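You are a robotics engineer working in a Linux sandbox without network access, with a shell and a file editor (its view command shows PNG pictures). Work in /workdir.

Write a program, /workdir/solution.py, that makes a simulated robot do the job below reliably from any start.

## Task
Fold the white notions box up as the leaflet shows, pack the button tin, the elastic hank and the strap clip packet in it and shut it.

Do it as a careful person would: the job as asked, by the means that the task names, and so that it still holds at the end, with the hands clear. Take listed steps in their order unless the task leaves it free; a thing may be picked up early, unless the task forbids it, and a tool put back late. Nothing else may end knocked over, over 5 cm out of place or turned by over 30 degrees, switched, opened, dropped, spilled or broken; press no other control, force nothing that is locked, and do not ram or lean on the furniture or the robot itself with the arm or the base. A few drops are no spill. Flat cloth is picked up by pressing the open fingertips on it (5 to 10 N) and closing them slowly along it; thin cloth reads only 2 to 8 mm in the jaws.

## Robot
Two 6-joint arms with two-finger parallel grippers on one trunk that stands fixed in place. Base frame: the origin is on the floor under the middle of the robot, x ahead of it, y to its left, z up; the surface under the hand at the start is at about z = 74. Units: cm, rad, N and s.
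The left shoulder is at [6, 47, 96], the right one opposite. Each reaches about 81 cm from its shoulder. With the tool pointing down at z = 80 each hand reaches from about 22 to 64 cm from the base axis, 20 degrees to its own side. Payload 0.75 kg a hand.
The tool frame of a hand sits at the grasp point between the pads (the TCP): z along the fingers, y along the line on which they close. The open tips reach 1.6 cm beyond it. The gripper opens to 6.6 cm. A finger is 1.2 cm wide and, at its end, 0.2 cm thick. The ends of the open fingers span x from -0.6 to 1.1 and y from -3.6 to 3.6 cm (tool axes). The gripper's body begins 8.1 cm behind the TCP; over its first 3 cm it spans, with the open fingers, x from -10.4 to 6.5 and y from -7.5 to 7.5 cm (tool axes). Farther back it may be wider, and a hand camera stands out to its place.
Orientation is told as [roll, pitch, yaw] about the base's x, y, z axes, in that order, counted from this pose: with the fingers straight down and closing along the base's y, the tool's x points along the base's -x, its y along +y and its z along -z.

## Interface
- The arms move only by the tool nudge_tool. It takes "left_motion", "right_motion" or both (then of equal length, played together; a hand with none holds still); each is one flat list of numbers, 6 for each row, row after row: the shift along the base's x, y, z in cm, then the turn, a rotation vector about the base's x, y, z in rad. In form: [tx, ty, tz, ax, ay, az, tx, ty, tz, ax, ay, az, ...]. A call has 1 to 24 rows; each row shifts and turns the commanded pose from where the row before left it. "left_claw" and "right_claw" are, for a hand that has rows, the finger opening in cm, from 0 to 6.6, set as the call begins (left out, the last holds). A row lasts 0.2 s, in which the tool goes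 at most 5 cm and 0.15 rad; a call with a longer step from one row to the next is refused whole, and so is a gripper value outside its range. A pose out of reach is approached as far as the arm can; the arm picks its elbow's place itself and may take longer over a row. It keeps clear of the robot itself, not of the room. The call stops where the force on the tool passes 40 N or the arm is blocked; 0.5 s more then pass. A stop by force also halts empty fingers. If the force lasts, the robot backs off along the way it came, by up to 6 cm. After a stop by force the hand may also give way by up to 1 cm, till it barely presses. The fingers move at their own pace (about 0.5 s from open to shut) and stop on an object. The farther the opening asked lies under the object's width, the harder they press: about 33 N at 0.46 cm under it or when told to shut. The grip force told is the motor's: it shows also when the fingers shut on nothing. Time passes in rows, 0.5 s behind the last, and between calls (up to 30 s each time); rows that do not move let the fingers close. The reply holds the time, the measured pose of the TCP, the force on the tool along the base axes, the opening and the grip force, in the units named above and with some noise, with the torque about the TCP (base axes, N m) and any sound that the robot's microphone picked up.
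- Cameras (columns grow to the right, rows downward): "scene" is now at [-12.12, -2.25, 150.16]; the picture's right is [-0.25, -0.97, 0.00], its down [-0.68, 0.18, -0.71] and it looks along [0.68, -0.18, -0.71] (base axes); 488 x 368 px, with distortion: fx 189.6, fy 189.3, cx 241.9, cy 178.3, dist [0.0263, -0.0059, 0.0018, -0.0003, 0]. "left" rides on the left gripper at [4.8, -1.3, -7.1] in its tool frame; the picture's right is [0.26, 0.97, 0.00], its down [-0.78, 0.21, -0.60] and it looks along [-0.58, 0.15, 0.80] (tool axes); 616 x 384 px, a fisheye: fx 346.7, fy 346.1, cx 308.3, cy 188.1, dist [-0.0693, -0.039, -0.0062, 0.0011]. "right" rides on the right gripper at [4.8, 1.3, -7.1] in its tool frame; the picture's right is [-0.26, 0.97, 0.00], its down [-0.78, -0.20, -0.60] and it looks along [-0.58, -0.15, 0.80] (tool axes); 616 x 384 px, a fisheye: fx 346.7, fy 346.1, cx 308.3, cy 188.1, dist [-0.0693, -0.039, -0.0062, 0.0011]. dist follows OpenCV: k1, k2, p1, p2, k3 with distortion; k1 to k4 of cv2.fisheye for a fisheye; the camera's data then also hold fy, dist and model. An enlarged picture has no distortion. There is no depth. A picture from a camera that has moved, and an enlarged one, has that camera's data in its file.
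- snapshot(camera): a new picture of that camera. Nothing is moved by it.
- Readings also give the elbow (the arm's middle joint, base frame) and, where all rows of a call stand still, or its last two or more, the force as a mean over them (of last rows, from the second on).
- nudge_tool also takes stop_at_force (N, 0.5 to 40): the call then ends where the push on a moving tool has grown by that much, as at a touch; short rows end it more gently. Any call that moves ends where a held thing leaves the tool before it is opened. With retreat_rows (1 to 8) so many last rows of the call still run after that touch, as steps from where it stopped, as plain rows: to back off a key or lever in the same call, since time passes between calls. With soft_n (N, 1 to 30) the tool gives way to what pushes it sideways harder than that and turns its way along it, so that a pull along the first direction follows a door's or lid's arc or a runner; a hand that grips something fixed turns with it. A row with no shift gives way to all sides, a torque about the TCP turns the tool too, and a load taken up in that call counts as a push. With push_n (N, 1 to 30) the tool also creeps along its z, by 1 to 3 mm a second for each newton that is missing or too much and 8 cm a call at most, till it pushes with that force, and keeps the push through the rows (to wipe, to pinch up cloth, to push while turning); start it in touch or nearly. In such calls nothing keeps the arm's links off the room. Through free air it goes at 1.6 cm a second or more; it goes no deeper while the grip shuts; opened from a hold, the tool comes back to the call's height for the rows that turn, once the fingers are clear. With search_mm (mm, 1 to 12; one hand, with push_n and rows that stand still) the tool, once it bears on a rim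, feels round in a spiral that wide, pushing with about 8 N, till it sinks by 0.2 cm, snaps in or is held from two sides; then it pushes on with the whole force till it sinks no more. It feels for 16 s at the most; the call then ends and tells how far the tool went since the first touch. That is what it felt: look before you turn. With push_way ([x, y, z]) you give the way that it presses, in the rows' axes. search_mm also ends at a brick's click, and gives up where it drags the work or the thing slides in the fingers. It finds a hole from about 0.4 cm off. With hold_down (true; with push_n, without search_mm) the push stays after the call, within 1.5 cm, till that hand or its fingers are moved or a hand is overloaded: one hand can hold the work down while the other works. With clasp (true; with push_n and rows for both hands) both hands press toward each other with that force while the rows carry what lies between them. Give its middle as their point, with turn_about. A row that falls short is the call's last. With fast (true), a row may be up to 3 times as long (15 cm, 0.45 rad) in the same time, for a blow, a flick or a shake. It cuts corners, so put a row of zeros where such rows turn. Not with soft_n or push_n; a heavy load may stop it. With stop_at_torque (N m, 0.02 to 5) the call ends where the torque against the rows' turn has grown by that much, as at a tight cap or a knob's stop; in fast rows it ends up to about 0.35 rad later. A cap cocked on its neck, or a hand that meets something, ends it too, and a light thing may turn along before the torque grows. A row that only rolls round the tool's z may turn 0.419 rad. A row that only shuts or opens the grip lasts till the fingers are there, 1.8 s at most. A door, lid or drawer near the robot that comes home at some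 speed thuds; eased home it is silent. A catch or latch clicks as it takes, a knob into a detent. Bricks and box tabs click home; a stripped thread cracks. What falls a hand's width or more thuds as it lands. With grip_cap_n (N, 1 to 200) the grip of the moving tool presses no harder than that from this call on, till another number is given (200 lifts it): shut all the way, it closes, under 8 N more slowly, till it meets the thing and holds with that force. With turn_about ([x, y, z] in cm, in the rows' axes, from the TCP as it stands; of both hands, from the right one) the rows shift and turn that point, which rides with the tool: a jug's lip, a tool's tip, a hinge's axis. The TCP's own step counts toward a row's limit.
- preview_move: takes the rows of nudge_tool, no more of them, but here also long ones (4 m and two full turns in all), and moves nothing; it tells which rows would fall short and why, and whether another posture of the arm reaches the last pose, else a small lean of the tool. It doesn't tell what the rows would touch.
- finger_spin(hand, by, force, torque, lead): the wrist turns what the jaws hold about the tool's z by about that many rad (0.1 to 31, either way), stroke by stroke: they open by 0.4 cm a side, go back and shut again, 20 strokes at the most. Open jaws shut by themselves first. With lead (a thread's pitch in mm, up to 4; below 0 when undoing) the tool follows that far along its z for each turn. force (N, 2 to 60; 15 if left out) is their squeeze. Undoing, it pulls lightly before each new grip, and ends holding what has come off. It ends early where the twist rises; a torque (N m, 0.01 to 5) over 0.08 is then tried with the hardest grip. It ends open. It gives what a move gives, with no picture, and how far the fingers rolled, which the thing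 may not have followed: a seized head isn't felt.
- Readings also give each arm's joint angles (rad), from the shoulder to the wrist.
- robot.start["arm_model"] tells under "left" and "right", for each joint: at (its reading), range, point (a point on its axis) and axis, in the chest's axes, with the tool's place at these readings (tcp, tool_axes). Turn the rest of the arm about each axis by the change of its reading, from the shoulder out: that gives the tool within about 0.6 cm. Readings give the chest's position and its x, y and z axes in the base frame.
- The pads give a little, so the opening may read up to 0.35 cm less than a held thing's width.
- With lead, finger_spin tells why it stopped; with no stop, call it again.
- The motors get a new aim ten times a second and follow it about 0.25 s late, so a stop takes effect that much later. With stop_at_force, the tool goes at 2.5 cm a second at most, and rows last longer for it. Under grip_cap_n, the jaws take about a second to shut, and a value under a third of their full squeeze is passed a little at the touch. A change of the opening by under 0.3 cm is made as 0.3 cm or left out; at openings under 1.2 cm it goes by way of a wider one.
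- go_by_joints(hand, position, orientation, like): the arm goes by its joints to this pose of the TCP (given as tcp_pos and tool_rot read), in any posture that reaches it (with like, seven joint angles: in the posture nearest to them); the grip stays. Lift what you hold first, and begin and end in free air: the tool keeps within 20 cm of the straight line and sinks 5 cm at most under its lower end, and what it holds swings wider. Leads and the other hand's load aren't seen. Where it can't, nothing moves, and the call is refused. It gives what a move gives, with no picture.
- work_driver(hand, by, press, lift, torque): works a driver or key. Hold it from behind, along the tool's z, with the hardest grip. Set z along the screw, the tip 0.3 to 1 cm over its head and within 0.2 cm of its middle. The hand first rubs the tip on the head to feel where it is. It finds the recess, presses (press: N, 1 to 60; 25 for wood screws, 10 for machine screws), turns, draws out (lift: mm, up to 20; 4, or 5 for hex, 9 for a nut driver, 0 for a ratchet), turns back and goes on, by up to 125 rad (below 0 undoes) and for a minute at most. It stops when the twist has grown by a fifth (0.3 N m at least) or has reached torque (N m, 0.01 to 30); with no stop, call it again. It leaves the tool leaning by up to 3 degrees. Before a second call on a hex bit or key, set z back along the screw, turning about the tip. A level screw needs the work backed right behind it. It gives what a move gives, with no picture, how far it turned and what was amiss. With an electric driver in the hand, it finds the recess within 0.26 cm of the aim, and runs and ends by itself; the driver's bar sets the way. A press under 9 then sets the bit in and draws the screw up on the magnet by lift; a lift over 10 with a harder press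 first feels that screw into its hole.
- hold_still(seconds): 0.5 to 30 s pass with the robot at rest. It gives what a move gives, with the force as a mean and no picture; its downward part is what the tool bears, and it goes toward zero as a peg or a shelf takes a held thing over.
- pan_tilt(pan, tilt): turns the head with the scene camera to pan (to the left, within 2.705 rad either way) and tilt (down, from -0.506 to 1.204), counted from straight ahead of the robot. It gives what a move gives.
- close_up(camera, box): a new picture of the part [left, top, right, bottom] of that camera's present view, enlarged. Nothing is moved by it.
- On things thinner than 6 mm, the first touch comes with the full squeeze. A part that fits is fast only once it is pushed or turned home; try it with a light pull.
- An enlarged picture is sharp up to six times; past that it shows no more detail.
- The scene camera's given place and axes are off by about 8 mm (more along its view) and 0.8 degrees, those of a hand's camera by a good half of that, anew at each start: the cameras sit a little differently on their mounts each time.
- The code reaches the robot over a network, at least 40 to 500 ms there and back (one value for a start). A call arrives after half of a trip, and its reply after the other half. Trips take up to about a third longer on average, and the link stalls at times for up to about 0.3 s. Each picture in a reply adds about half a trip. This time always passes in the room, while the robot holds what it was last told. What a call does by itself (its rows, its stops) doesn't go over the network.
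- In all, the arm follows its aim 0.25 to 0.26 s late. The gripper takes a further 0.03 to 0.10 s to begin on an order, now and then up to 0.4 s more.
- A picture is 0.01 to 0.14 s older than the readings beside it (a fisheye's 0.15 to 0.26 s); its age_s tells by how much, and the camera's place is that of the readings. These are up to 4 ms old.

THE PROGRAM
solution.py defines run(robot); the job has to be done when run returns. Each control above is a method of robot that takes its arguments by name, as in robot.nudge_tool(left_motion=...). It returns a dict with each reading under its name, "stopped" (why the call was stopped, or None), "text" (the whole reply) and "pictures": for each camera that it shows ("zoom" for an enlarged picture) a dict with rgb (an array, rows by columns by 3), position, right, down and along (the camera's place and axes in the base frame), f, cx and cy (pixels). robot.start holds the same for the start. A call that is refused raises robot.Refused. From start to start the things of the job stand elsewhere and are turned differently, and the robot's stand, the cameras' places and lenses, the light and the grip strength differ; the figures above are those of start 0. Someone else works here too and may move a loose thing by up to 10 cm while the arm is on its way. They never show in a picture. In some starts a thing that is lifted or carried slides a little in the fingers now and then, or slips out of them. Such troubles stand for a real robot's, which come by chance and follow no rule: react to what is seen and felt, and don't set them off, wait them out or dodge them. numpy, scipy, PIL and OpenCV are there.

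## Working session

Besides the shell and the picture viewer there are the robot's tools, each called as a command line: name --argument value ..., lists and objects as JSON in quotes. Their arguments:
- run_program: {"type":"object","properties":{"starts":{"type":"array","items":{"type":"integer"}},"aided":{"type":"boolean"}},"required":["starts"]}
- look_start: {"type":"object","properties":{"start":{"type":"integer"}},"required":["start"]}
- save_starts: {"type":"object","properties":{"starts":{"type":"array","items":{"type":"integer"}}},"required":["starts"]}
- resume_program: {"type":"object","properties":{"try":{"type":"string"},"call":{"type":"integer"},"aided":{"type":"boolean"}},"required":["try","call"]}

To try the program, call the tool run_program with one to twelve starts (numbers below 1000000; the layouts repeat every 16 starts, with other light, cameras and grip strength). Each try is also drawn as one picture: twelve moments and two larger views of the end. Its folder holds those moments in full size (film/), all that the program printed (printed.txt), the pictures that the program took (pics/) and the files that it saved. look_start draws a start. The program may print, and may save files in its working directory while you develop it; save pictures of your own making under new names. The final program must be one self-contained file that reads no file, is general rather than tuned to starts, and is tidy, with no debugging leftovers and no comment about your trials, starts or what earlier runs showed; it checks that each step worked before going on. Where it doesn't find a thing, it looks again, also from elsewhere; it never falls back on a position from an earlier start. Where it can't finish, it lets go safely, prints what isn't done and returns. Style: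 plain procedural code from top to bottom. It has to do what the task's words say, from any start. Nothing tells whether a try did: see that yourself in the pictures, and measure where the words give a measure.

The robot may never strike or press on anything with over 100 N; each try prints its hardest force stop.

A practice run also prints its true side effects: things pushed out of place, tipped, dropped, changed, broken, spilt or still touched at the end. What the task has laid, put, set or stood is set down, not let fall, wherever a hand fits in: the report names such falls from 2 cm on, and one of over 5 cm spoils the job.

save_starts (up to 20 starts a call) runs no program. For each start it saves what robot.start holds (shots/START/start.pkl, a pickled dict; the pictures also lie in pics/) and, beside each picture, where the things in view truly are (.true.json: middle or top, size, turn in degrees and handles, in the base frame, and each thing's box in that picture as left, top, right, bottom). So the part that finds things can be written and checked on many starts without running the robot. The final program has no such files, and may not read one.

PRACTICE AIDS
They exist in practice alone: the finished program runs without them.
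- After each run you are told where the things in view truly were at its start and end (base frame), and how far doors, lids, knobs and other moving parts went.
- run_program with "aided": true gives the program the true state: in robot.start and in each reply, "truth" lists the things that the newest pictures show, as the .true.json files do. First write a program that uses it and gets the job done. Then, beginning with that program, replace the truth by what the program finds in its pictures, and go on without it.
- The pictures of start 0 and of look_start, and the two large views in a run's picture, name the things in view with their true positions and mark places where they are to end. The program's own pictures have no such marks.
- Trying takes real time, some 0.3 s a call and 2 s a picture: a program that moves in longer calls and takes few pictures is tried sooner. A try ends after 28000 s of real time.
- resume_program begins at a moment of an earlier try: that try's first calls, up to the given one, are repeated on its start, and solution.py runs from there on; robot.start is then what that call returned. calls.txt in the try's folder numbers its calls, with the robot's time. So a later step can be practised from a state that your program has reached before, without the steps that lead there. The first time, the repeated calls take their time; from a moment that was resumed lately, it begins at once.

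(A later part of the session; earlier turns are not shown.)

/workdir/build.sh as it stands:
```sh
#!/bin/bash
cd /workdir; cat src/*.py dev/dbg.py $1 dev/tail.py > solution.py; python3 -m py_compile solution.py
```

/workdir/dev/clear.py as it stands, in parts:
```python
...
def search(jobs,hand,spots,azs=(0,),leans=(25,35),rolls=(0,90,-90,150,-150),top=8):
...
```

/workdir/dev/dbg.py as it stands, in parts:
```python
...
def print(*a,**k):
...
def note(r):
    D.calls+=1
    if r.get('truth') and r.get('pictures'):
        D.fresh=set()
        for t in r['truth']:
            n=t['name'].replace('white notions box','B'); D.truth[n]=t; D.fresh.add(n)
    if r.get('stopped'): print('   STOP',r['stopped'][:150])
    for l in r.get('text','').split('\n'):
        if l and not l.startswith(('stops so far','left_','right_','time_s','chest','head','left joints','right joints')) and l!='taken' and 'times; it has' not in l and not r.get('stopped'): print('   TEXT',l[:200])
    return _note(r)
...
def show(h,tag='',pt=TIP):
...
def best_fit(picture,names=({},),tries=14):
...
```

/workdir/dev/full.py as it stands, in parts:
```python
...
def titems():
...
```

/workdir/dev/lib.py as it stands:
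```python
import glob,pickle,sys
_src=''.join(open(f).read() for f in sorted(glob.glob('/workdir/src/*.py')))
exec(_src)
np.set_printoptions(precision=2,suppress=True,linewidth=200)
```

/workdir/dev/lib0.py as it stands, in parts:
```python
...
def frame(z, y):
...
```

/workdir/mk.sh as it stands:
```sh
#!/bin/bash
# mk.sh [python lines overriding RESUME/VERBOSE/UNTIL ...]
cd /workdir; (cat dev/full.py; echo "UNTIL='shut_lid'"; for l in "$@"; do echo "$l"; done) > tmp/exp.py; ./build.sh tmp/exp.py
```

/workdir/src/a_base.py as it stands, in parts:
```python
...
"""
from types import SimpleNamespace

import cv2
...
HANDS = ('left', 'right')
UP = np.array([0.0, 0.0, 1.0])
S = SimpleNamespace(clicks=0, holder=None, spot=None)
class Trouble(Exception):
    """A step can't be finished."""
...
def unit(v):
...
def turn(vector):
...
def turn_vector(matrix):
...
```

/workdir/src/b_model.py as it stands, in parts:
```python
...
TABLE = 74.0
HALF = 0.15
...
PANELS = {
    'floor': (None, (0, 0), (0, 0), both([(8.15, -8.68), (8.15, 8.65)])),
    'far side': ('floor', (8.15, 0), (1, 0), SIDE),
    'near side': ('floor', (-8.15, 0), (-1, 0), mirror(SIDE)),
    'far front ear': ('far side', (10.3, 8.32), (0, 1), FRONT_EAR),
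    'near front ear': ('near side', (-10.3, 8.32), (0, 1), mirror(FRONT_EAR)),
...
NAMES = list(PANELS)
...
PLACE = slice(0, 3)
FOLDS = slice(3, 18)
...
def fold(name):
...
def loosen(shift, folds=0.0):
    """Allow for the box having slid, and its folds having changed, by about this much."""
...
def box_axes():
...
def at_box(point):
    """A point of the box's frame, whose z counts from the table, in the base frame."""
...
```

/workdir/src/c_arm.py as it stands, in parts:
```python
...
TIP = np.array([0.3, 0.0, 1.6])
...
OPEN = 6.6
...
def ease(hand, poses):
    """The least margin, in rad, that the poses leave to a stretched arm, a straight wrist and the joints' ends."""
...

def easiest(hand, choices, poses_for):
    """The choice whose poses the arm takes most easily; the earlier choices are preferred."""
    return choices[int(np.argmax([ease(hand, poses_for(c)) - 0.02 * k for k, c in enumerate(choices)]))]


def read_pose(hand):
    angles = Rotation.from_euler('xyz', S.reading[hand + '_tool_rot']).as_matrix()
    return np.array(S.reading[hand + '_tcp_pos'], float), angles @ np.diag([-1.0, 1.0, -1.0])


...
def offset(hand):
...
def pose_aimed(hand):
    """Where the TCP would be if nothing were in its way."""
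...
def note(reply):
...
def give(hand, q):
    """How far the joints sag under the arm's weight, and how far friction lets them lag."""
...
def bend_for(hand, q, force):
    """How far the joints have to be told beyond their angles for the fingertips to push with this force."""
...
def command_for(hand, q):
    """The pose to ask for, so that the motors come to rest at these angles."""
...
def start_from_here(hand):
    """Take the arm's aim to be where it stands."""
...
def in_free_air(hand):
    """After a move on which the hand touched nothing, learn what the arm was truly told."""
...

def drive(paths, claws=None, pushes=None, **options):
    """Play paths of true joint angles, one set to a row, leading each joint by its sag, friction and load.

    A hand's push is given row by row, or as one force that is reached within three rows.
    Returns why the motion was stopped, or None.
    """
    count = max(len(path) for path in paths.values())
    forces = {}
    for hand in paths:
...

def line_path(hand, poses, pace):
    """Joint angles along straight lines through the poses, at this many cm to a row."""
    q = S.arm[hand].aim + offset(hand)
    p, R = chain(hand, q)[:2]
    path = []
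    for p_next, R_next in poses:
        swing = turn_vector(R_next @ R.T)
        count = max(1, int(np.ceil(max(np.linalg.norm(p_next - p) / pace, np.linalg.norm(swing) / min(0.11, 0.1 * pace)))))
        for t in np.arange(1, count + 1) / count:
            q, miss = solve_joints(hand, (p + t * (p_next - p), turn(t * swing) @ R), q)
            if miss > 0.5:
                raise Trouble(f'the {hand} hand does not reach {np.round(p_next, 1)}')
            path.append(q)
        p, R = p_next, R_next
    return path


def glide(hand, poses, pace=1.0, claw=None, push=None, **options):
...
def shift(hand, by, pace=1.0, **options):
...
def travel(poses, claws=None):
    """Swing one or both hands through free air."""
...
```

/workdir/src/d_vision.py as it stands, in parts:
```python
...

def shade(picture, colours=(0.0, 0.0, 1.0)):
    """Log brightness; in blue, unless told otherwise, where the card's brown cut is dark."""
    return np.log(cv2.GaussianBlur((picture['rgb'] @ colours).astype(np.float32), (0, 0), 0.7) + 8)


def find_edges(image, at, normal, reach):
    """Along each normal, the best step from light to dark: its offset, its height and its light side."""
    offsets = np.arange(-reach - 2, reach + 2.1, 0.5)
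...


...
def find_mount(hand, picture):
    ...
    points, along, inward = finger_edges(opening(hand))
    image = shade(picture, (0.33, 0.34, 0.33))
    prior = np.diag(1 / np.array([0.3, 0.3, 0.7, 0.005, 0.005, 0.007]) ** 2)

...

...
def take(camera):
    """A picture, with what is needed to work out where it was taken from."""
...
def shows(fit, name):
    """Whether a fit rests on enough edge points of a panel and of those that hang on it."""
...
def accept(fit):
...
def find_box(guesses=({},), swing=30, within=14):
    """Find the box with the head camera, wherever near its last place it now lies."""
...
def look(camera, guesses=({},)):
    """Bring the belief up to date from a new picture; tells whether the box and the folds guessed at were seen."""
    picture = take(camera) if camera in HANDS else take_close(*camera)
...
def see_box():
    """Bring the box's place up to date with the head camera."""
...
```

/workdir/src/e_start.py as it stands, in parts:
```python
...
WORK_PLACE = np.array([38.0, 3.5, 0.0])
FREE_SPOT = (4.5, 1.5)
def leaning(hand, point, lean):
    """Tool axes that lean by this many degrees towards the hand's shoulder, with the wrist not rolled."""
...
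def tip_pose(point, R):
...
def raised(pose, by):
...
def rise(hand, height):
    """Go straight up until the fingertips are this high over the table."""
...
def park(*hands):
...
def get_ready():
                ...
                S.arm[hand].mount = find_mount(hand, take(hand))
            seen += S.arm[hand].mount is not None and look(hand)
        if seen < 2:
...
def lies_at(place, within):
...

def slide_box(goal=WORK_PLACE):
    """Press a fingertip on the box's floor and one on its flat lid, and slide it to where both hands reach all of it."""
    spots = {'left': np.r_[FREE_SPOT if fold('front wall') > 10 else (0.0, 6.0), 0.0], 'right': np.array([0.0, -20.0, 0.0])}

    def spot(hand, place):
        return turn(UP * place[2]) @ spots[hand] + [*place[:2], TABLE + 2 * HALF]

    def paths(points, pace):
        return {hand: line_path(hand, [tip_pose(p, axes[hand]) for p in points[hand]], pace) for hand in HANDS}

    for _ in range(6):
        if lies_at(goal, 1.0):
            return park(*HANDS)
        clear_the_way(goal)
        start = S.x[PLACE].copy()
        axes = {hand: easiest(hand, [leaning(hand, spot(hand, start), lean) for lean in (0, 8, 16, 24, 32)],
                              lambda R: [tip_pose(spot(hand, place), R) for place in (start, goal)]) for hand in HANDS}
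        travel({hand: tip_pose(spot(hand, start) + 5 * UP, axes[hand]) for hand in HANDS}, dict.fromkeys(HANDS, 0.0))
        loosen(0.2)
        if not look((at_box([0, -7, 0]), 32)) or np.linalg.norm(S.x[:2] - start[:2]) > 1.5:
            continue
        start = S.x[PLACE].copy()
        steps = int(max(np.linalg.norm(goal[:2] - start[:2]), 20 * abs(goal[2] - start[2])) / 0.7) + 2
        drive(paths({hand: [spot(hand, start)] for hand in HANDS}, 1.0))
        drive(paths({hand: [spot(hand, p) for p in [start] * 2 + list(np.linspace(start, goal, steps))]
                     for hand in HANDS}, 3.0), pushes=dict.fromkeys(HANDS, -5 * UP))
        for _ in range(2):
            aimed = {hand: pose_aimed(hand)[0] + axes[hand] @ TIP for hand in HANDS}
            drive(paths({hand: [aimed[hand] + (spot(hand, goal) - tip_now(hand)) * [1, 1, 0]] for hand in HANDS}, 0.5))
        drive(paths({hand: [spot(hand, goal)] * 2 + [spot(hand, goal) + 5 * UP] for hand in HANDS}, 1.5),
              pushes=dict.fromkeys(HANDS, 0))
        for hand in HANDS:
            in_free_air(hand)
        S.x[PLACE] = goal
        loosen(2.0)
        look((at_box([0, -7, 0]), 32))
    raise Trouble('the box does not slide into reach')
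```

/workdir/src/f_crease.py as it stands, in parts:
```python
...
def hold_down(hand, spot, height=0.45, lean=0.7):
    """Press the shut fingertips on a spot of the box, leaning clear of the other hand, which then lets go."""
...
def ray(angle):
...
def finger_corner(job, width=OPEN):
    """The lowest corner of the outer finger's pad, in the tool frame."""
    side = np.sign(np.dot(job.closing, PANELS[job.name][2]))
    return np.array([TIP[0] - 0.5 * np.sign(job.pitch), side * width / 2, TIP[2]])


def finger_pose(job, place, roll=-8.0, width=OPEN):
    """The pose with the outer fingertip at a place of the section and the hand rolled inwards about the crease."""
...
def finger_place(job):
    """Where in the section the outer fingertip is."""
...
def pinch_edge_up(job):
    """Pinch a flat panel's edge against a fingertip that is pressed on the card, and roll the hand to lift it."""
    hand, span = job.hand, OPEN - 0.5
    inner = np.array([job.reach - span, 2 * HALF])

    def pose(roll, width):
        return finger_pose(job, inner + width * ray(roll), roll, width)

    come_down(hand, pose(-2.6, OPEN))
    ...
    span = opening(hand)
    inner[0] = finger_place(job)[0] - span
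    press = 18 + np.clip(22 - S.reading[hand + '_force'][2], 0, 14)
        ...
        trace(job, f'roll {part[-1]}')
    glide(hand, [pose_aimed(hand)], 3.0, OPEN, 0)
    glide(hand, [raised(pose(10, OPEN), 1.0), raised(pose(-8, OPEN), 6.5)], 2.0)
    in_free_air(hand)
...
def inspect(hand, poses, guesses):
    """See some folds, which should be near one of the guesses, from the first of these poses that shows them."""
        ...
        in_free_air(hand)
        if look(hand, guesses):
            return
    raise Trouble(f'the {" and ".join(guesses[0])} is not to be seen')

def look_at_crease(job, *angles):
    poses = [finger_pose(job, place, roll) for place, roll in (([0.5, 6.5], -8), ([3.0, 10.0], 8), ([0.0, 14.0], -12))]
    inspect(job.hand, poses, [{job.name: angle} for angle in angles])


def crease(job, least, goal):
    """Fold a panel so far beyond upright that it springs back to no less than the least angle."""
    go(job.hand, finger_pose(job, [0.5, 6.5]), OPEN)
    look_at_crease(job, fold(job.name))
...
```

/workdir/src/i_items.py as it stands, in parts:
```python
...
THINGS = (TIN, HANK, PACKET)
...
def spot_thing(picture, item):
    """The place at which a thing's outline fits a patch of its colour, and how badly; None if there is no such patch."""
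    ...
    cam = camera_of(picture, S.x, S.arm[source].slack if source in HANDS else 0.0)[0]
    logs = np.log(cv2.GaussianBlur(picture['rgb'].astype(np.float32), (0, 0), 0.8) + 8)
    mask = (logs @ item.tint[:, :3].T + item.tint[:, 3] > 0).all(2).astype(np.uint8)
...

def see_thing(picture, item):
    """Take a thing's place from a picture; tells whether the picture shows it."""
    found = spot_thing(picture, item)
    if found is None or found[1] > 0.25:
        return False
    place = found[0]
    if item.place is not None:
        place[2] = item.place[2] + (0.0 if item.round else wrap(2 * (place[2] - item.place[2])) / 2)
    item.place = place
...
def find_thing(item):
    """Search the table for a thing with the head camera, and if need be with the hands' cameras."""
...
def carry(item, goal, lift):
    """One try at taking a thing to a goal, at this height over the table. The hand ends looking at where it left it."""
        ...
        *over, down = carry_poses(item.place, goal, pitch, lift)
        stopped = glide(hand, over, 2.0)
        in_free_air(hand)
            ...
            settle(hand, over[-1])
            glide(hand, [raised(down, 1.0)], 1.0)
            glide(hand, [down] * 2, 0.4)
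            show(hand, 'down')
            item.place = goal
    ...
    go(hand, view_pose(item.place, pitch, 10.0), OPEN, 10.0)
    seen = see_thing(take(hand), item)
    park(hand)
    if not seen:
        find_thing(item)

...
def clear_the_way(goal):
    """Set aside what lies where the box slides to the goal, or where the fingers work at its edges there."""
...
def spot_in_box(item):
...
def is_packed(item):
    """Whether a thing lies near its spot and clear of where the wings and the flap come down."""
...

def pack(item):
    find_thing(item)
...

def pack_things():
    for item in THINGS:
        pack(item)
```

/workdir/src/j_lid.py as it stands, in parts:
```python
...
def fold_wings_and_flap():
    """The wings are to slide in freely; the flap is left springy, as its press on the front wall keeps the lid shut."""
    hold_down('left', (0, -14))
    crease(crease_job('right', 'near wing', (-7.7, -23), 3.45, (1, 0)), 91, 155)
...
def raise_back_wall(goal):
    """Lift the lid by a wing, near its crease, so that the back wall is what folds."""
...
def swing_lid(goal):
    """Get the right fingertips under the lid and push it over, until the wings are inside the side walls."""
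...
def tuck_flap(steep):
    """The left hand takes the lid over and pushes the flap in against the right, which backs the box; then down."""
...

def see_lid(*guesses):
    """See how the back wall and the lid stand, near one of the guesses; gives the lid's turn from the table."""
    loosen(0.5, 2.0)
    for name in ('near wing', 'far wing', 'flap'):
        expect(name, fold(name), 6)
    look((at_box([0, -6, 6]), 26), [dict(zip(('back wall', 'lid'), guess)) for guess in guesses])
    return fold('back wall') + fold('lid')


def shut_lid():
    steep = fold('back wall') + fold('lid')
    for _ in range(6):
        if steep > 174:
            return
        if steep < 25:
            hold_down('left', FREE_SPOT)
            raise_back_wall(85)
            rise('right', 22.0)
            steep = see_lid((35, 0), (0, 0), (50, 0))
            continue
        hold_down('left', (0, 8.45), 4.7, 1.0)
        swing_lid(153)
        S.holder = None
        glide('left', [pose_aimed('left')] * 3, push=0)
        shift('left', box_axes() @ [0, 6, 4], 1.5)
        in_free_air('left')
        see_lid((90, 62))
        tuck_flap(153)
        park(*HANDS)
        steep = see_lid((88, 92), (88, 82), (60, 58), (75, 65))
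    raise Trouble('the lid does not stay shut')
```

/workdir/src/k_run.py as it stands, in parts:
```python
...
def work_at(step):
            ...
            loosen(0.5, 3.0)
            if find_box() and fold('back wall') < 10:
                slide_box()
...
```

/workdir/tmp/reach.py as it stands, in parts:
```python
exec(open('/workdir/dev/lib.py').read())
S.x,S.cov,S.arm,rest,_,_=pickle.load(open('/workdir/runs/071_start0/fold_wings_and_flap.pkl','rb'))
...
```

```bash
cd /workdir; cat > ed.py <<'EOF'
def sub(path, old, new, count=1):
    path='/workdir/'+path
    s=open(path).read()
    assert old in s, (path, old)
    open(path,'w').write(s.replace(old,new,count))
def between(path, start, end, new):
    path='/workdir/'+path
    s=open(path).read()
    a=s.index(start); b=s.index(end,a+1) if end else len(s)
    open(path,'w').write(s[:a]+new+s[b:])
EOF
python3 - <<'EOF'
from ed import *
sub('src/a_base.py','from types import SimpleNamespace\n','import re\nfrom types import SimpleNamespace\n')
between('src/c_arm.py','def easiest(','def read_pose','''def easiest(hand, choices, poses_for, enough=0.5):
    """The choice whose poses the arm takes most easily; the earlier choices are preferred."""
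    return choices[int(np.argmax([min(enough, ease(hand, poses_for(c))) - 0.02 * k for k, c in enumerate(choices)]))]


''')
between('src/c_arm.py','def drive(','def line_path','''def row_to(hand, q, force):
    """The row that takes a hand on to true joint angles, leading each joint by its sag, friction and load."""
    arm, aim = S.arm[hand], q - offset(hand)
    lag, bend = give(hand, aim)[1], bend_for(hand, aim, force)
    arm.lead = np.clip(arm.lead + 8 * (aim + bend - arm.aim - arm.bend), -lag, lag)
    arm.aim, arm.bend, arm.push = aim, bend, force
    p, R = command_for(hand, aim)
    step, swing = p - arm.sent[0], turn_vector(R @ arm.sent[1].T)
    over = max(1.0, np.linalg.norm(step) / 4.9, np.linalg.norm(swing) / 0.148)
    arm.sent = arm.sent[0] + step / over, turn(swing / over) @ arm.sent[1]
    return [float(v) / over for v in (*step, *swing)]


def drive(paths, claws=None, pushes=None, loaded=False, **options):
    """Play paths of true joint angles, one set to a row. Returns why the motion was stopped, or None.

    A hand's push is given row by row, or as one force that is reached within three rows.
    Card that slides out between the fingers stops a call too; unless the hand is loaded, the motion then goes on.
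    """
    count, steps = max(len(path) for path in paths.values()), {}
    for hand in HANDS:
        now, path = S.arm[hand].push, paths.get(hand, [S.arm[hand].aim + offset(hand)])
        forces = (pushes or {}).get(hand, now)
        if np.ndim(forces) < 2:
            forces = now + np.outer(np.arange(1, min(3, count) + 1) / min(3, count), forces - now)
        steps[hand] = [(path[min(k, len(path) - 1)], forces[min(k, len(forces) - 1)]) for k in range(count + 3)]
    first, end, hands = 0, count, list(paths)
    while first < end:
        call = {hand + '_claw': float(width) for hand, width in (claws or {}).items()}
        for hand in hands:
            call[hand + '_motion'] = [v for step in steps[hand][first:min(first + 24, end)] for v in row_to(hand, *step)]
        stopped = note(S.robot.nudge_tool(**call, **options))['stopped']
        if not stopped:
            first += 24
            continue
        for hand in HANDS:
            start_from_here(hand)
        row = re.search(r'row (\\d+).*left the tool', stopped)
        if loaded or not row:
            return stopped
        first, end, hands = first + max(1, int(row[1])), count + 3, HANDS
    return None


''')
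sub('src/i_items.py','stopped = glide(hand, over, 2.0)','stopped = glide(hand, over, 2.0, loaded=True)')
sub('src/i_items.py','''            glide(hand, [raised(down, 1.0)], 1.0)
            glide(hand, [down] * 2, 0.4)
''','''            glide(hand, [raised(down, 1.0)], 1.0, loaded=True) or glide(hand, [down] * 2, 0.4, loaded=True)
''')
# creases
sub('src/f_crease.py','''    """The lowest corner of the outer finger's pad, in the tool frame."""
    side = np.sign(np.dot(job.closing, PANELS[job.name][2]))
    return np.array([TIP[0] - 0.5 * np.sign(job.pitch), side * width / 2, TIP[2]])
''','''    """The corner of the outer finger's pad that is lowest, or else nearest to the card, in the tool frame."""
    (cx, cy), (ox, oy) = job.closing, PANELS[job.name][2]
    corner = np.sign(job.pitch or cx * oy - cy * ox)
    return np.array([TIP[0] - 0.5 * corner, np.sign(cx * ox + cy * oy) * width / 2, TIP[2]])
''')
sub('src/f_crease.py','''    hand, span = job.hand, OPEN - 0.5
    inner = np.array([job.reach - span, 2 * HALF])

    def pose(roll, width):
        return finger_pose(job, inner + width * ray(roll), roll, width)
''','''    hand, span, across = job.hand, OPEN - 0.5, abs(np.dot(job.closing, PANELS[job.name][2]))
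    inner = np.array([job.reach - across * span, 2 * HALF])

    def pose(roll, width):
        return finger_pose(job, inner + across * width * ray(roll), roll, width)
''')
sub('src/f_crease.py','inner[0] = finger_place(job)[0] - span','inner[0] = finger_place(job)[0] - across * span')
sub('src/f_crease.py','''    glide(hand, [pose_aimed(hand)], 3.0, OPEN, 0)
    glide(hand, [raised(pose(10, OPEN), 1.0)''','''    glide(hand, [pose_aimed(hand)], 3.0, push=0)
    glide(hand, [raised(pose_aimed(hand), 0.2)], 3.0, OPEN)
    glide(hand, [raised(pose(10, OPEN), 1.0)''')
sub('src/f_crease.py','''def crease(job, least, goal):
    """Fold a panel so far beyond upright that it springs back to no less than the least angle."""
''','''def skewed(job):
    """The job with the jaws turned aside so far that the wrist has room to roll them about the crease."""
    jobs = [SimpleNamespace(**dict(vars(job), closing=unit(np.add(job.closing, (0, skew))))) for skew in (0, 0.2, 0.35)]
    return easiest(job.hand, jobs, lambda j: [finger_pose(j, [j.reach, max(0, roll / 10)], roll) for roll in range(-8, 28, 5)], 0.18)


def crease(job, least, goal):
    """Fold a panel so far beyond upright that it springs back to no less than the least angle."""
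    job = skewed(job)
''')
sub('src/j_lid.py',"hold_down('left', (0, -14))","hold_down('left', (0, -14), lean=0.85)")
# slide
between('src/e_start.py','def slide_box(',None,'''def slide_box(goal=WORK_PLACE):
    """Press a fingertip on each end of the box and slide it to where both hands reach all of it.

    A finger that has only a short way to go presses lightly, so that the card turns under it.
    """
    spots = {'left': FREE_SPOT if fold('front wall') > 5 else (0.0, 11.0), 'right': (0.0, -22.0)}

    def spot(hand, place):
        return turn(UP * place[2]) @ [*spots[hand], 0.0] + [*place[:2], TABLE + 2 * HALF]

    def paths(points, pace):
        return {hand: line_path(hand, [tip_pose(p, axes[hand]) for p in points(hand)], pace) for hand in HANDS}

    for attempt in range(7):
        if lies_at(goal, 1.0 if attempt < 4 else 2.0):
            return park(*HANDS)
        clear_the_way(goal)
        start = S.x[PLACE].copy()
        axes = {hand: easiest(hand, [leaning(hand, spot(hand, start), lean) for lean in (0, 8, 16, 24, 32)],
                              lambda R: [tip_pose(spot(hand, place), R) for place in (start, goal)]) for hand in HANDS}
        travel({hand: tip_pose(spot(hand, start) + 6.5 * UP, axes[hand]) for hand in HANDS}, dict.fromkeys(HANDS, 0.0))
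        loosen(0.2)
        if not look((at_box([0, -7, 0]), 32)) or not lies_at(start, 1.5):
            continue
        start = S.x[PLACE].copy()
        ways = {hand: spot(hand, goal) - spot(hand, start) for hand in HANDS}
        longest = max(np.linalg.norm(way) for way in ways.values())
        pushes = {hand: (5.5 * way - max(3 * longest, 10 * np.linalg.norm(way)) * UP) / longest for hand, way in ways.items()}
        drive(paths(lambda hand: [spot(hand, start)], 1.2))
        drive(paths(lambda hand: [spot(hand, start)] * 3, 1.0), pushes={hand: pushes[hand] * UP for hand in HANDS})
        drive(paths(lambda hand: [spot(hand, p) for p in np.linspace(start, goal, int(longest / 0.7) + 3)], 3.0), pushes=pushes)
        for h in HANDS: show(h, 'slid')
        drive(paths(lambda hand: [spot(hand, goal)] * 2 + [spot(hand, goal) + 6.5 * UP], 1.5), pushes=dict.fromkeys(HANDS, 0))
        for hand in HANDS:
            in_free_air(hand)
        S.x[PLACE] = goal
        loosen(2.0)
        look((at_box([0, -7, 0]), 32))
    raise Trouble('the box does not slide into reach')


''')
between('src/d_vision.py','def shade(','def find_edges','''def log_colours(picture, blur=0.7):
    return np.log(cv2.GaussianBlur(picture['rgb'].astype(np.float32), (0, 0), blur) + 8)


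def shade(picture):
    """Log brightness in blue, less for what is warmer in colour than the white card, like its brown cut or wood."""
    red, _, blue = np.moveaxis(log_colours(picture), 2, 0)
    white = np.percentile((red - blue)[blue >= np.percentile(blue, 93)], 25)
    return blue - WARM * np.maximum(0, red - blue - white - 0.04)


WARM = 1.5


''')
sub('src/d_vision.py',"image = shade(picture, (0.33, 0.34, 0.33))","image = log_colours(picture).mean(2)")
sub('src/i_items.py',"logs = np.log(cv2.GaussianBlur(picture['rgb'].astype(np.float32), (0, 0), 0.8) + 8)","logs = log_colours(picture, 0.8)")
sub('dev/dbg.py',"print('   STOP',r['stopped'][:150])","print('   STOP',r['stopped'][:100],'@',' '.join(f'{f.name}:{f.lineno}' for f in traceback.extract_stack()[-7:-2] if f.name not in ('drive','glide','follow','play','f','work_at','run')))")
EOF
cat > dev/refit_all.py <<'EOF'
exec(open('/workdir/dev/lib.py').read())
import time
from multiprocessing import Pool
files=[f for p in sys.argv[2:] for f in sorted(glob.glob(p))]
def one(f):
    global WARM
    out=[]
    for setting in eval(sys.argv[1]):
        exec(setting,globals())
        picture,(S.x,S.cov),S.arm,g,tf,tb=pickle.load(open(f,'rb'))
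        fit=best_fit(picture,g)
        if not fit.count: out.append((0,0,0,0,picture['source']=='scene')); continue
        err=max([abs(np.degrees(fit.x[FOLDS][NAMES.index(n)])-tf[n]) for n in g[0]]+[0])
        out.append((fit.share,fit.count,err,all(shows(fit,n) for n in g[0]),picture['source']=='scene'))
    return out
R=np.array(Pool(2).map(one,files),float)
for sc in (0,1):
    M=R[R[:,0,4]==sc]
    for k in range(R.shape[1]): print('scene' if sc else 'hand',len(M),k,'share mean %.3f p10 %.3f'%(M[:,k,0].mean(),np.percentile(M[:,k,0],10)),'count %.0f'%M[:,k,1].mean(),'err>5:',(M[:,k,2]>5).sum(),'noshow',(M[:,k,3]==0).sum())
for f,r in zip(files,R):
    if np.ptp(r[:,0])>.12 or np.ptp(r[:,2])>4: print(f[5:],r[:,:4].round(2).tolist())
EOF
time OMP_NUM_THREADS=1 python3 dev/refit_all.py "['WARM=0','WARM=1.5']" 'runs/071_start[013]/fit_*.pkl' | cut -c1-150 | head -40
```

```text
hand 133 0 share mean 0.926 p10 0.810 count 157 err>5: 0 noshow 18
hand 133 1 share mean 0.941 p10 0.829 count 158 err>5: 3 noshow 11
scene 47 0 share mean 0.874 p10 0.720 count 368 err>5: 1 noshow 2
scene 47 1 share mean 0.873 p10 0.747 count 367 err>5: 2 noshow 2
071_start0/fit_383.pkl [[0.72, 63.0, 4.16, 0.0], [0.74, 79.0, 8.37, 0.0]]
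071_start0/fit_385.pkl [[0.73, 63.0, 3.74, 0.0], [0.74, 78.0, 8.46, 0.0]]
071_start0/fit_421.pkl [[1.0, 58.0, 0.11, 1.0], [0.84, 48.0, 0.22, 0.0]]
071_start1/fit_367.pkl [[0.96, 82.0, 0.03, 1.0], [0.97, 57.0, 5.7, 0.0]]
071_start3/fit_055.pkl [[1.0, 403.0, 0.0, 1.0], [0.23, 102.0, 0.0, 1.0]]
071_start3/fit_314.pkl [[0.62, 41.0, 0.81, 0.0], [0.88, 59.0, 0.37, 1.0]]
071_start3/fit_316.pkl [[0.63, 42.0, 1.84, 0.0], [0.85, 57.0, 1.31, 1.0]]
071_start3/fit_318.pkl [[0.81, 87.0, 2.61, 0.0], [0.99, 106.0, 3.02, 1.0]]
071_start3/fit_337.pkl [[0.66, 44.0, 2.53, 0.0], [0.9, 60.0, 1.11, 1.0]]
071_start3/fit_339.pkl [[0.66, 44.0, 2.44, 0.0], [0.88, 59.0, 1.44, 1.0]]
071_start3/fit_341.pkl [[0.81, 88.0, 0.49, 0.0], [0.98, 106.0, 1.16, 1.0]]
071_start3/fit_360.pkl [[0.62, 41.0, 0.1, 0.0], [0.77, 51.0, 0.25, 1.0]]
071_start3/fit_362.pkl [[0.63, 42.0, 0.34, 0.0], [0.79, 53.0, 0.68, 1.0]]
071_start3/fit_364.pkl [[0.81, 85.0, 1.03, 0.0], [1.0, 105.0, 2.52, 1.0]]
real	2m24.123s
user	3m54.971s
sys	0m3.522s
```

```bash
cd /workdir; python3 dev/refit.py runs/071_start0/fit_383.pkl runs/071_start0/fit_421.pkl runs/071_start1/fit_367.pkl runs/071_start3/fit_055.pkl | sed 's/far side.*inner wall//' | cut -c1-200
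```

```text
071_start0/fit_383.pkl right share 0.74 n 79 sur 0.4 t 1.6 [False] =98/99 near wing=105/97
071_start0/fit_421.pkl right share 0.84 n 48 sur 0.1 t 1.7 [False] =98/99 near wing=97/97
071_start1/fit_367.pkl right share 0.97 n 57 sur 0.4 t 1.6 [False] =98/99 near wing=93/99
071_start3/fit_055.pkl scene share 0.23 n 102 sur 1.8 t 2.0 [] 
```

View /workdir/tmp/m.png

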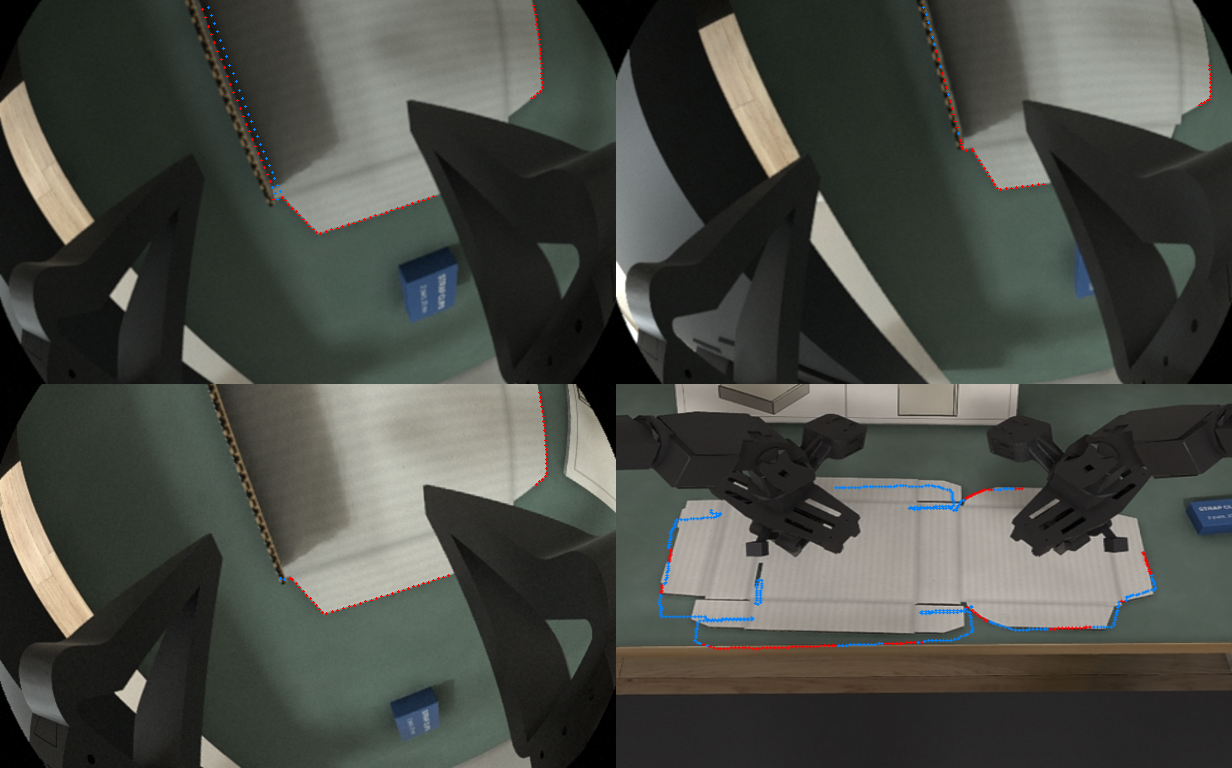

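```bash
cd /workdir; python3 - <<'EOF'
from ed import *
sub('src/d_vision.py','''    return blue - WARM * np.maximum(0, red - blue - white - 0.04)


WARM = 1.5
''','''    return blue - 1.5 * np.maximum(0, red - blue - white - 0.04)
''')
sub('src/d_vision.py','''    """Bring the belief up to date from a new picture; tells whether the box and the folds guessed at were seen."""''',
'''    """Bring the belief up to date from a new picture. Returns the fit, or None if the box isn't seen."""''')
sub('src/d_vision.py','''        return False
    accept(fit)
    return all(shows(fit, name) for name in guesses[0])
''','''        return None
    accept(fit)
    return fit
''')
sub('src/e_start.py','seen += S.arm[hand].mount is not None and look(hand)','seen += bool(S.arm[hand].mount and look(hand))')
sub('src/f_crease.py','''        if look(hand, guesses):
            return
''','''        fit = look(hand, guesses)
        if fit and all(shows(fit, name) for name in guesses[0]):
            return
''')
sub('src/f_crease.py','''    poses = [finger_pose(job, place, roll) for place, roll in (([0.5, 6.5], -8), ([3.0, 10.0], 8), ([0.0, 14.0], -12))]
    inspect(job.hand, poses, [{job.name: angle} for angle in angles])
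''','''    views = (([0.5, 6.5], -8), ([3.0, 10.0], 8), ([5.0, 9.0], -16), ([0.0, 14.0], -12), ([-2.0, 9.0], 4))
    inspect(job.hand, [finger_pose(job, *view) for view in views], [{job.name: angle} for angle in angles])
''')
between('src/j_lid.py','def see_lid(',None,'''def see_lid(*guesses):
    """See how the back wall and the lid stand, near one of the guesses; gives the lid's turn from the table."""
    for half_width in (26, 18, 34):
        loosen(0.5, 2.0)
        if look((at_box([0, -6, 6]), half_width), [dict(zip(('back wall', 'lid'), guess)) for guess in guesses]):
            return fold('back wall') + fold('lid')
    raise Trouble('the lid is not to be seen')


def shut_lid():
    park(*HANDS)
    for _ in range(6):
        steep = see_lid((0, 0), (35, 0), (60, 58), (75, 65), (88, 82), (88, 92))
        if steep > 175:
            return
        if steep < 25:
            hold_down('left', FREE_SPOT)
            raise_back_wall(85)
            rise('right', 22.0)
            if see_lid((35, 0), (0, 0), (50, 0)) < 25:
                continue
        hold_down('left', (0, 8.45), 4.7, 1.0)
        swing_lid(153)
        S.holder = None
        glide('left', [pose_aimed('left')] * 3, push=0)
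        shift('left', box_axes() @ [0, 6, 4], 1.5)
        in_free_air('left')
        if abs(see_lid((90, 62), (60, 58)) - 153) < 12:
            tuck_flap(153)
        for hand in HANDS:
            rise(hand, 24.0)
        park(*HANDS)
    raise Trouble('the lid does not stay shut')


''')
between('src/i_items.py','def pack(item)',None,'''def pack_things():
    for item in THINGS:
        find_thing(item)
    for _ in range(14):
        outside = [item for item in THINGS if not is_packed(item)]
        if not outside:
            return
        see_box()
        carry(outside[0], spot_in_box(outside[0]), 5.8)
    raise Trouble(f'the {outside[0].name} is not in the box')


''')
sub('src/i_items.py','''    seen = see_thing(take(hand), item)
    park(hand)
    if not seen:
''','''    picture = take(hand)
    seen = [other for other in THINGS if see_thing(picture, other)]
    titems()
    park(hand)
    if not any(other is item for other in seen):
''')
sub('src/k_run.py',"if find_box() and fold('back wall') < 10:","if find_box() and step is not shut_lid:")
EOF
grep -n "def park" -A6 src/e_start.py; ./mk.sh
```

```text
44:def park(*hands):
45-    for hand in hands:
46-        rise(hand, 9.0)
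47-    travel({hand: (np.array([28.0, 36.0 * SIGN[hand], 100.0]), tool_axes(-UP, [0, 1, 0])) for hand in hands})
48-
49-
50-# ---------------------------------------------------------------- getting ready
```

```bash
cd /workdir; python3 - <<'EOF'
from ed import *
sub('src/j_lid.py','''        for hand in HANDS:
            rise(hand, 24.0)
''','')
sub('src/i_items.py','''def see_thing(picture, item):
    """Take a thing's place from a picture; tells whether the picture shows it."""
    found = spot_thing(picture, item)
    if found is None or found[1] > 0.25:
        return False
    place = found[0]
    if item.place is not None:
''','''def see_thing(picture, item, within=np.inf):
    """Take a thing's place from a picture; tells whether the picture shows it, this near to its last place."""
    found = spot_thing(picture, item)
    if found is None or found[1] > 0.25:
        return False
    place = found[0]
    if item.place is not None:
        if np.linalg.norm((place - item.place)[:2]) > within:
            return False
''')
sub('src/i_items.py','''    seen = [other for other in THINGS if see_thing(picture, other)]
    titems()
    park(hand)
    if not any(other is item for other in seen):
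''','''    seen = {other.name: see_thing(picture, other, np.inf if other is item else 4.0) for other in THINGS}
    titems()
    park(hand)
    if not seen[item.name]:
''')
EOF
./mk.sh
```

```text
(no output)
```

run_program --starts '[2,3,4,5,6,7,8,9,11,12,13,14]' --aided true

```text
start 2: the program ran to its end; ended at 1826 s after 937 calls; force stops 0; side effects: none; picture: runs/076_start2/film.png
truly, at the start (base frame, cm): white notions box middle [42.1, -0.1, 74.1], turned 155.0 degrees; button tin middle [33.1, 35.6, 75.0], turned -61.0 degrees; white notions box inside top [42.0, -0.2, 74.3], turned 155.0 degrees; elastic hank middle [45.1, 32.5, 74.9], turned -96.0 degrees; strap clip packet middle [40.7, -38.5, 75.0], turned -81.0 degrees; white notions box back wall middle [37.5, -9.9, 74.1], turned to -0.0 degrees (shut 90.0, open 0.0); white notions box lid middle [33.2, -19.2, 74.1], turned to 0.0 degrees (shut 90.0, open 0.0); white notions box right back ear middle [28.2, -5.5, 74.1], turned to 0.0 degrees (shut 90.0, open 0.0); white notions box right lid wing middle [24.6, -15.5, 74.1], turned to 0.0 degrees (shut 90.0, open 0.0); white notions box left back ear middle [46.9, -14.2, 74.1], turned to 0.0 degrees (shut 90.0, open 0.0); white notions box left lid wing middle [41.5, -23.4, 74.1], turned to 0.0 degrees (shut 90.0, open 0.0); white notions box right side middle [32.7, 4.3, 74.1], turned to 0.0 degrees (shut 90.0, open 0.0); white notions box lid flap middle [29.0, -28.1, 74.1], turned to 0.0 degrees (shut 90.0, open 0.0); white notions box right front ear middle [37.4, 14.3, 74.1], turned to -0.0 degrees (shut 90.0, open 0.0); white notions box inner wall middle [48.7, 14.2, 74.1], turned to 0.0 degrees (shut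 90.0, open 0.0); white notions box left side middle [51.4, -4.4, 74.1], turned to 0.0 degrees (shut 90.0, open 0.0)
truly, at the end (base frame, cm): white notions box middle [38.1, 3.6, 74.2], turned -178.0 degrees; button tin middle [33.1, 35.6, 75.0], turned -61.0 degrees; white notions box inside top [38.1, 3.5, 74.3], turned -178.0 degrees; elastic hank middle [45.1, 32.5, 74.9], turned -96.0 degrees; strap clip packet middle [40.7, -38.5, 75.0], turned -81.0 degrees; white notions box lid flap middle [39.2, -27.3, 74.2], turned to 0.2 degrees (shut 90.0, open 0.0); white notions box right lid wing middle [29.6, -18.1, 74.8], turned to 23.9 degrees (shut 90.0, open 0.0); white notions box wall top middle [37.8, 12.0, 78.5], turned to 83.0 degrees (shut 90.0, open 0.0); white notions box right front ear middle [32.3, 11.8, 76.4], turned to 89.5 degrees (shut 90.0, open 0.0); white notions box lid middle [38.8, -17.5, 74.1], turned to 0.1 degrees (shut 90.0, open 0.0); white notions box front wall middle [37.8, 12.3, 76.3], turned to 89.3 degrees (shut 90.0, open 0.0); white notions box inner wall middle [37.8, 11.6, 76.4], turned to 96.0 degrees (shut 90.0, open 0.0); white notions box left front ear middle [43.3, 12.2, 76.4], turned to 89.5 degrees (shut 90.0, open 0.0); white notions box left lid wing middle [48.2, -17.4, 74.2], turned to 0.5 degrees (shut 90.0, open 0.0); white notions box right back ear middle [32.6, -5.1, 76.4], turned to 85.1 degrees (shut 90.0, open 0.0); white notions box right side middle [29.9, 3.4, 76.3], turned to 88.7 degrees (shut 90.0, open 0.0)
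truly, parts that move: white notions box back wall turns from 90 (shut) to 0 (open) degrees: -0 at the start, -0.3 to 0.3 on the way, -0.1 at the end; white notions box lid turns from 90 (shut) to 0 (open) degrees: 0 at the start, -0.3 to 0.3 on the way, 0.1 at the end; white notions box right back ear turns from 90 (shut) to 0 (open) degrees: 0 at the start, -30.1 to 144.2 on the way, 85.1 at the end; white notions box right lid wing turns from 90 (shut) to 0 (open) degrees: 0 at the start, 0 to 52.6 on the way, 23.9 at the end; white notions box left back ear turns from 90 (shut) to 0 (open) degrees: 0 at the start, -24.2 to 139.8 on the way, 82.6 at the end; white notions box left lid wing turns from 90 (shut) to 0 (open) degrees: 0 at the start, 0 to 0.5 on the way, 0.5 at the end; white notions box right side turns from 90 (shut) to 0 (open) degrees: 0 at the start, 0 to 147 on the way, 88.7 at the end; white notions box lid flap turns from 90 (shut) to 0 (open) degrees: 0 at the start, 0 to 0.2 on the way, 0.2 at the end

start 3: the program ran to its end; ended at 1036 s after 575 calls; force stops 0; side effects: none; picture: runs/076_start3/film.png
truly, at the start (base frame, cm): white notions box middle [49.2, 11.4, 74.1], turned 177.0 degrees; button tin middle [38.3, 35.1, 75.0], turned -108.0 degrees; white notions box inside top [49.2, 11.2, 74.3], turned 177.0 degrees; elastic hank middle [54.1, 42.6, 74.9], turned -77.0 degrees; strap clip packet middle [46.3, -27.5, 75.0], turned -84.0 degrees; white notions box right front ear middle [39.4, 22.9, 74.1], turned to -0.0 degrees (shut 90.0, open 0.0); white notions box inner wall middle [49.9, 27.1, 74.1], turned to 0.0 degrees (shut 90.0, open 0.0); white notions box wall top middle [49.8, 24.7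, 74.1], turned to -0.0 degrees (shut 90.0, open 0.0); white notions box front wall middle [49.7, 22.2, 74.1], turned to -0.0 degrees (shut 90.0, open 0.0); white notions box right side middle [38.9, 11.9, 74.1], turned to 0.0 degrees (shut 90.0, open 0.0); white notions box right back ear middle [38.4, 1.1, 74.1], turned to 0.0 degrees (shut 90.0, open 0.0); white notions box right lid wing middle [38.8, -9.6, 74.1], turned to 0.0 degrees (shut 90.0, open 0.0); white notions box left front ear middle [60.0, 21.9, 74.1], turned to -0.0 degrees (shut 90.0, open 0.0); white notions box back wall middle [48.7, 0.5, 74.1], turned to -0.0 degrees (shut 90.0, open 0.0); white notions box lid middle [48.2, -9.7, 74.1], turned to 0.0 degrees (shut 90.0, open 0.0); white notions box left side middle [59.5, 10.9, 74.1], turned to 0.0 degrees (shut 90.0, open 0.0)
truly, at the end (base frame, cm): white notions box middle [37.4, 4.3, 74.1], turned -179.0 degrees; button tin middle [41.2, 0.8, 75.3], turned -115.0 degrees; white notions box inside top [37.4, 4.1, 74.3], turned -179.0 degrees; elastic hank middle [35.1, 7.5, 75.2], turned -178.0 degrees; strap clip packet middle [34.4, 0.5, 75.3], turned 1.0 degrees; white notions box wall top middle [37.2, 12.7, 78.5], turned to 81.2 degrees (shut 90.0, open 0.0); white notions box front wall middle [37.2, 13.0, 76.3], turned to 89.4 degrees (shut 90.0, open 0.0); white notions box lid flap middle [37.3, 11.8, 77.0], turned to 87.2 degrees (shut 90.0, open 0.0); white notions box inner wall middle [37.2, 12.3, 76.4], turned to 97.8 degrees (shut 90.0, open 0.0); white notions box left front ear middle [42.7, 12.8, 76.3], turned to 89.5 degrees (shut 90.0, open 0.0); white notions box right lid wing middle [29.7, 3.7, 76.9], turned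 to 89.1 degrees (shut 90.0, open 0.0); white notions box right side middle [29.3, 4.1, 76.3], turned to 89.4 degrees (shut 90.0, open 0.0); white notions box lid middle [37.4, 3.6, 78.6], turned to 92.1 degrees (shut 90.0, open 0.0); white notions box right back ear middle [31.9, -4.2, 76.3], turned to 89.3 degrees (shut 90.0, open 0.0); white notions box back wall middle [37.6, -4.5, 76.3], turned to 87.0 degrees (shut 90.0, open 0.0); white notions box left lid wing middle [45.0, 4.1, 76.9], turned to 96.1 degrees (shut 90.0, open 0.0)
truly, parts that move: white notions box right front ear turns from 90 (shut) to 0 (open) degrees: -0 at the start, -28.7 to 143.3 on the way, 89.5 at the end; white notions box inner wall turns from 90 (shut) to 0 (open) degrees: 0 at the start, 0 to 110.6 on the way, 97.8 at the end; white notions box wall top turns from 90 (shut) to 0 (open) degrees: -0 at the start, -0 to 97.5 on the way, 81.2 at the end; white notions box front wall turns from 90 (shut) to 0 (open) degrees: -0 at the start, -0.1 to 90.6 on the way, 89.4 at the end; white notions box right side turns from 90 (shut) to 0 (open) degrees: 0 at the start, 0 to 146.7 on the way, 89.4 at the end; white notions box right back ear turns from 90 (shut) to 0 (open) degrees: 0 at the start, -28.6 to 143.8 on the way, 89.3 at the end; white notions box right lid wing turns from 90 (shut) to 0 (open) degrees: 0 at the start, 0 to 156.8 on the way, 89.1 at the end; white notions box left front ear turns from 90 (shut) to 0 (open) degrees: -0 at the start, -47.5 to 147.7 on the way, 89.5 at the end

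start 4: the program ran to its end; ended at 1161 s after 493 calls; force stops 0; side effects: none; picture: runs/076_start4/film.png
truly, at the start (base frame, cm): white notions box middle [44.3, 12.3, 74.1], turned -169.0 degrees; button tin middle [37.4, 39.1, 75.0], turned -83.0 degrees; white notions box inside top [44.3, 12.1, 74.3], turned -169.0 degrees; elastic hank middle [49.0, 36.9, 74.9], turned -89.0 degrees; strap clip packet middle [45.6, -27.3, 75.0], turned -119.0 degrees; white notions box right back ear middle [36.3, -0.2, 74.1], turned to 0.0 degrees (shut 90.0, open 0.0); white notions box right lid wing middle [39.2, -10.5, 74.1], turned to 0.0 degrees (shut 90.0, open 0.0); white notions box back wall middle [46.4, 1.7, 74.1], turned to -0.0 degrees (shut 90.0, open 0.0); white notions box right side middle [34.2, 10.3, 74.1], turned to 0.0 degrees (shut 90.0, open 0.0); white notions box lid middle [48.3, -8.4, 74.1], turned to 0.0 degrees (shut 90.0, open 0.0); white notions box inner wall middle [41.3, 27.8, 74.1], turned to 0.0 degrees (shut 90.0, open 0.0); white notions box wall top middle [41.8, 25.4, 74.1], turned to -0.0 degrees (shut 90.0, open 0.0); white notions box right front ear middle [32.1, 21.2, 74.1], turned to -0.0 degrees (shut 90.0, open 0.0); white notions box front wall middle [42.2, 22.9, 74.1], turned to -0.0 degrees (shut 90.0, open 0.0); white notions box lid flap middle [50.2, -18.1, 74.1], turned to 0.0 degrees (shut 90.0, open 0.0); white notions box left back ear middle [56.5, 3.7, 74.1], turned to 0.0 degrees (shut 90.0, open 0.0)
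truly, at the end (base frame, cm): white notions box middle [38.4, 4.2, 74.1], turned -179.0 degrees; button tin middle [42.5, 0.8, 75.3], turned -121.0 degrees; white notions box inside top [38.4, 4.0, 74.3], turned -179.0 degrees; elastic hank middle [36.3, 7.6, 75.2], turned -179.0 degrees; strap clip packet middle [35.4, 0.6, 75.3], turned -179.0 degrees; white notions box wall top middle [38.3, 12.6, 78.5], turned to 81.5 degrees (shut 90.0, open 0.0); white notions box front wall middle [38.3, 12.9, 76.3], turned to 89.4 degrees (shut 90.0, open 0.0); white notions box inner wall middle [38.3, 12.2, 76.4], turned to 97.5 degrees (shut 90.0, open 0.0); white notions box lid flap middle [38.3, 11.8, 76.1], turned to 88.5 degrees (shut 90.0, open 0.0); white notions box left front ear middle [43.7, 12.6, 76.3], turned to 89.5 degrees (shut 90.0, open 0.0); white notions box right side middle [30.2, 4.1, 76.3], turned to 89.3 degrees (shut 90.0, open 0.0); white notions box right back ear middle [32.7, -4.2, 76.3], turned to 89.8 degrees (shut 90.0, open 0.0); white notions box right lid wing middle [30.7, 3.9, 76.5], turned to 90.6 degrees (shut 90.0, open 0.0); white notions box lid middle [38.4, 3.7, 78.1], turned to 91.8 degrees (shut 90.0, open 0.0); white notions box back wall middle [38.5, -4.4, 76.3], turned to 90.4 degrees (shut 90.0, open 0.0); white notions box left back ear middle [44.2, -4.1, 76.3], turned to 89.8 degrees (shut 90.0, open 0.0)
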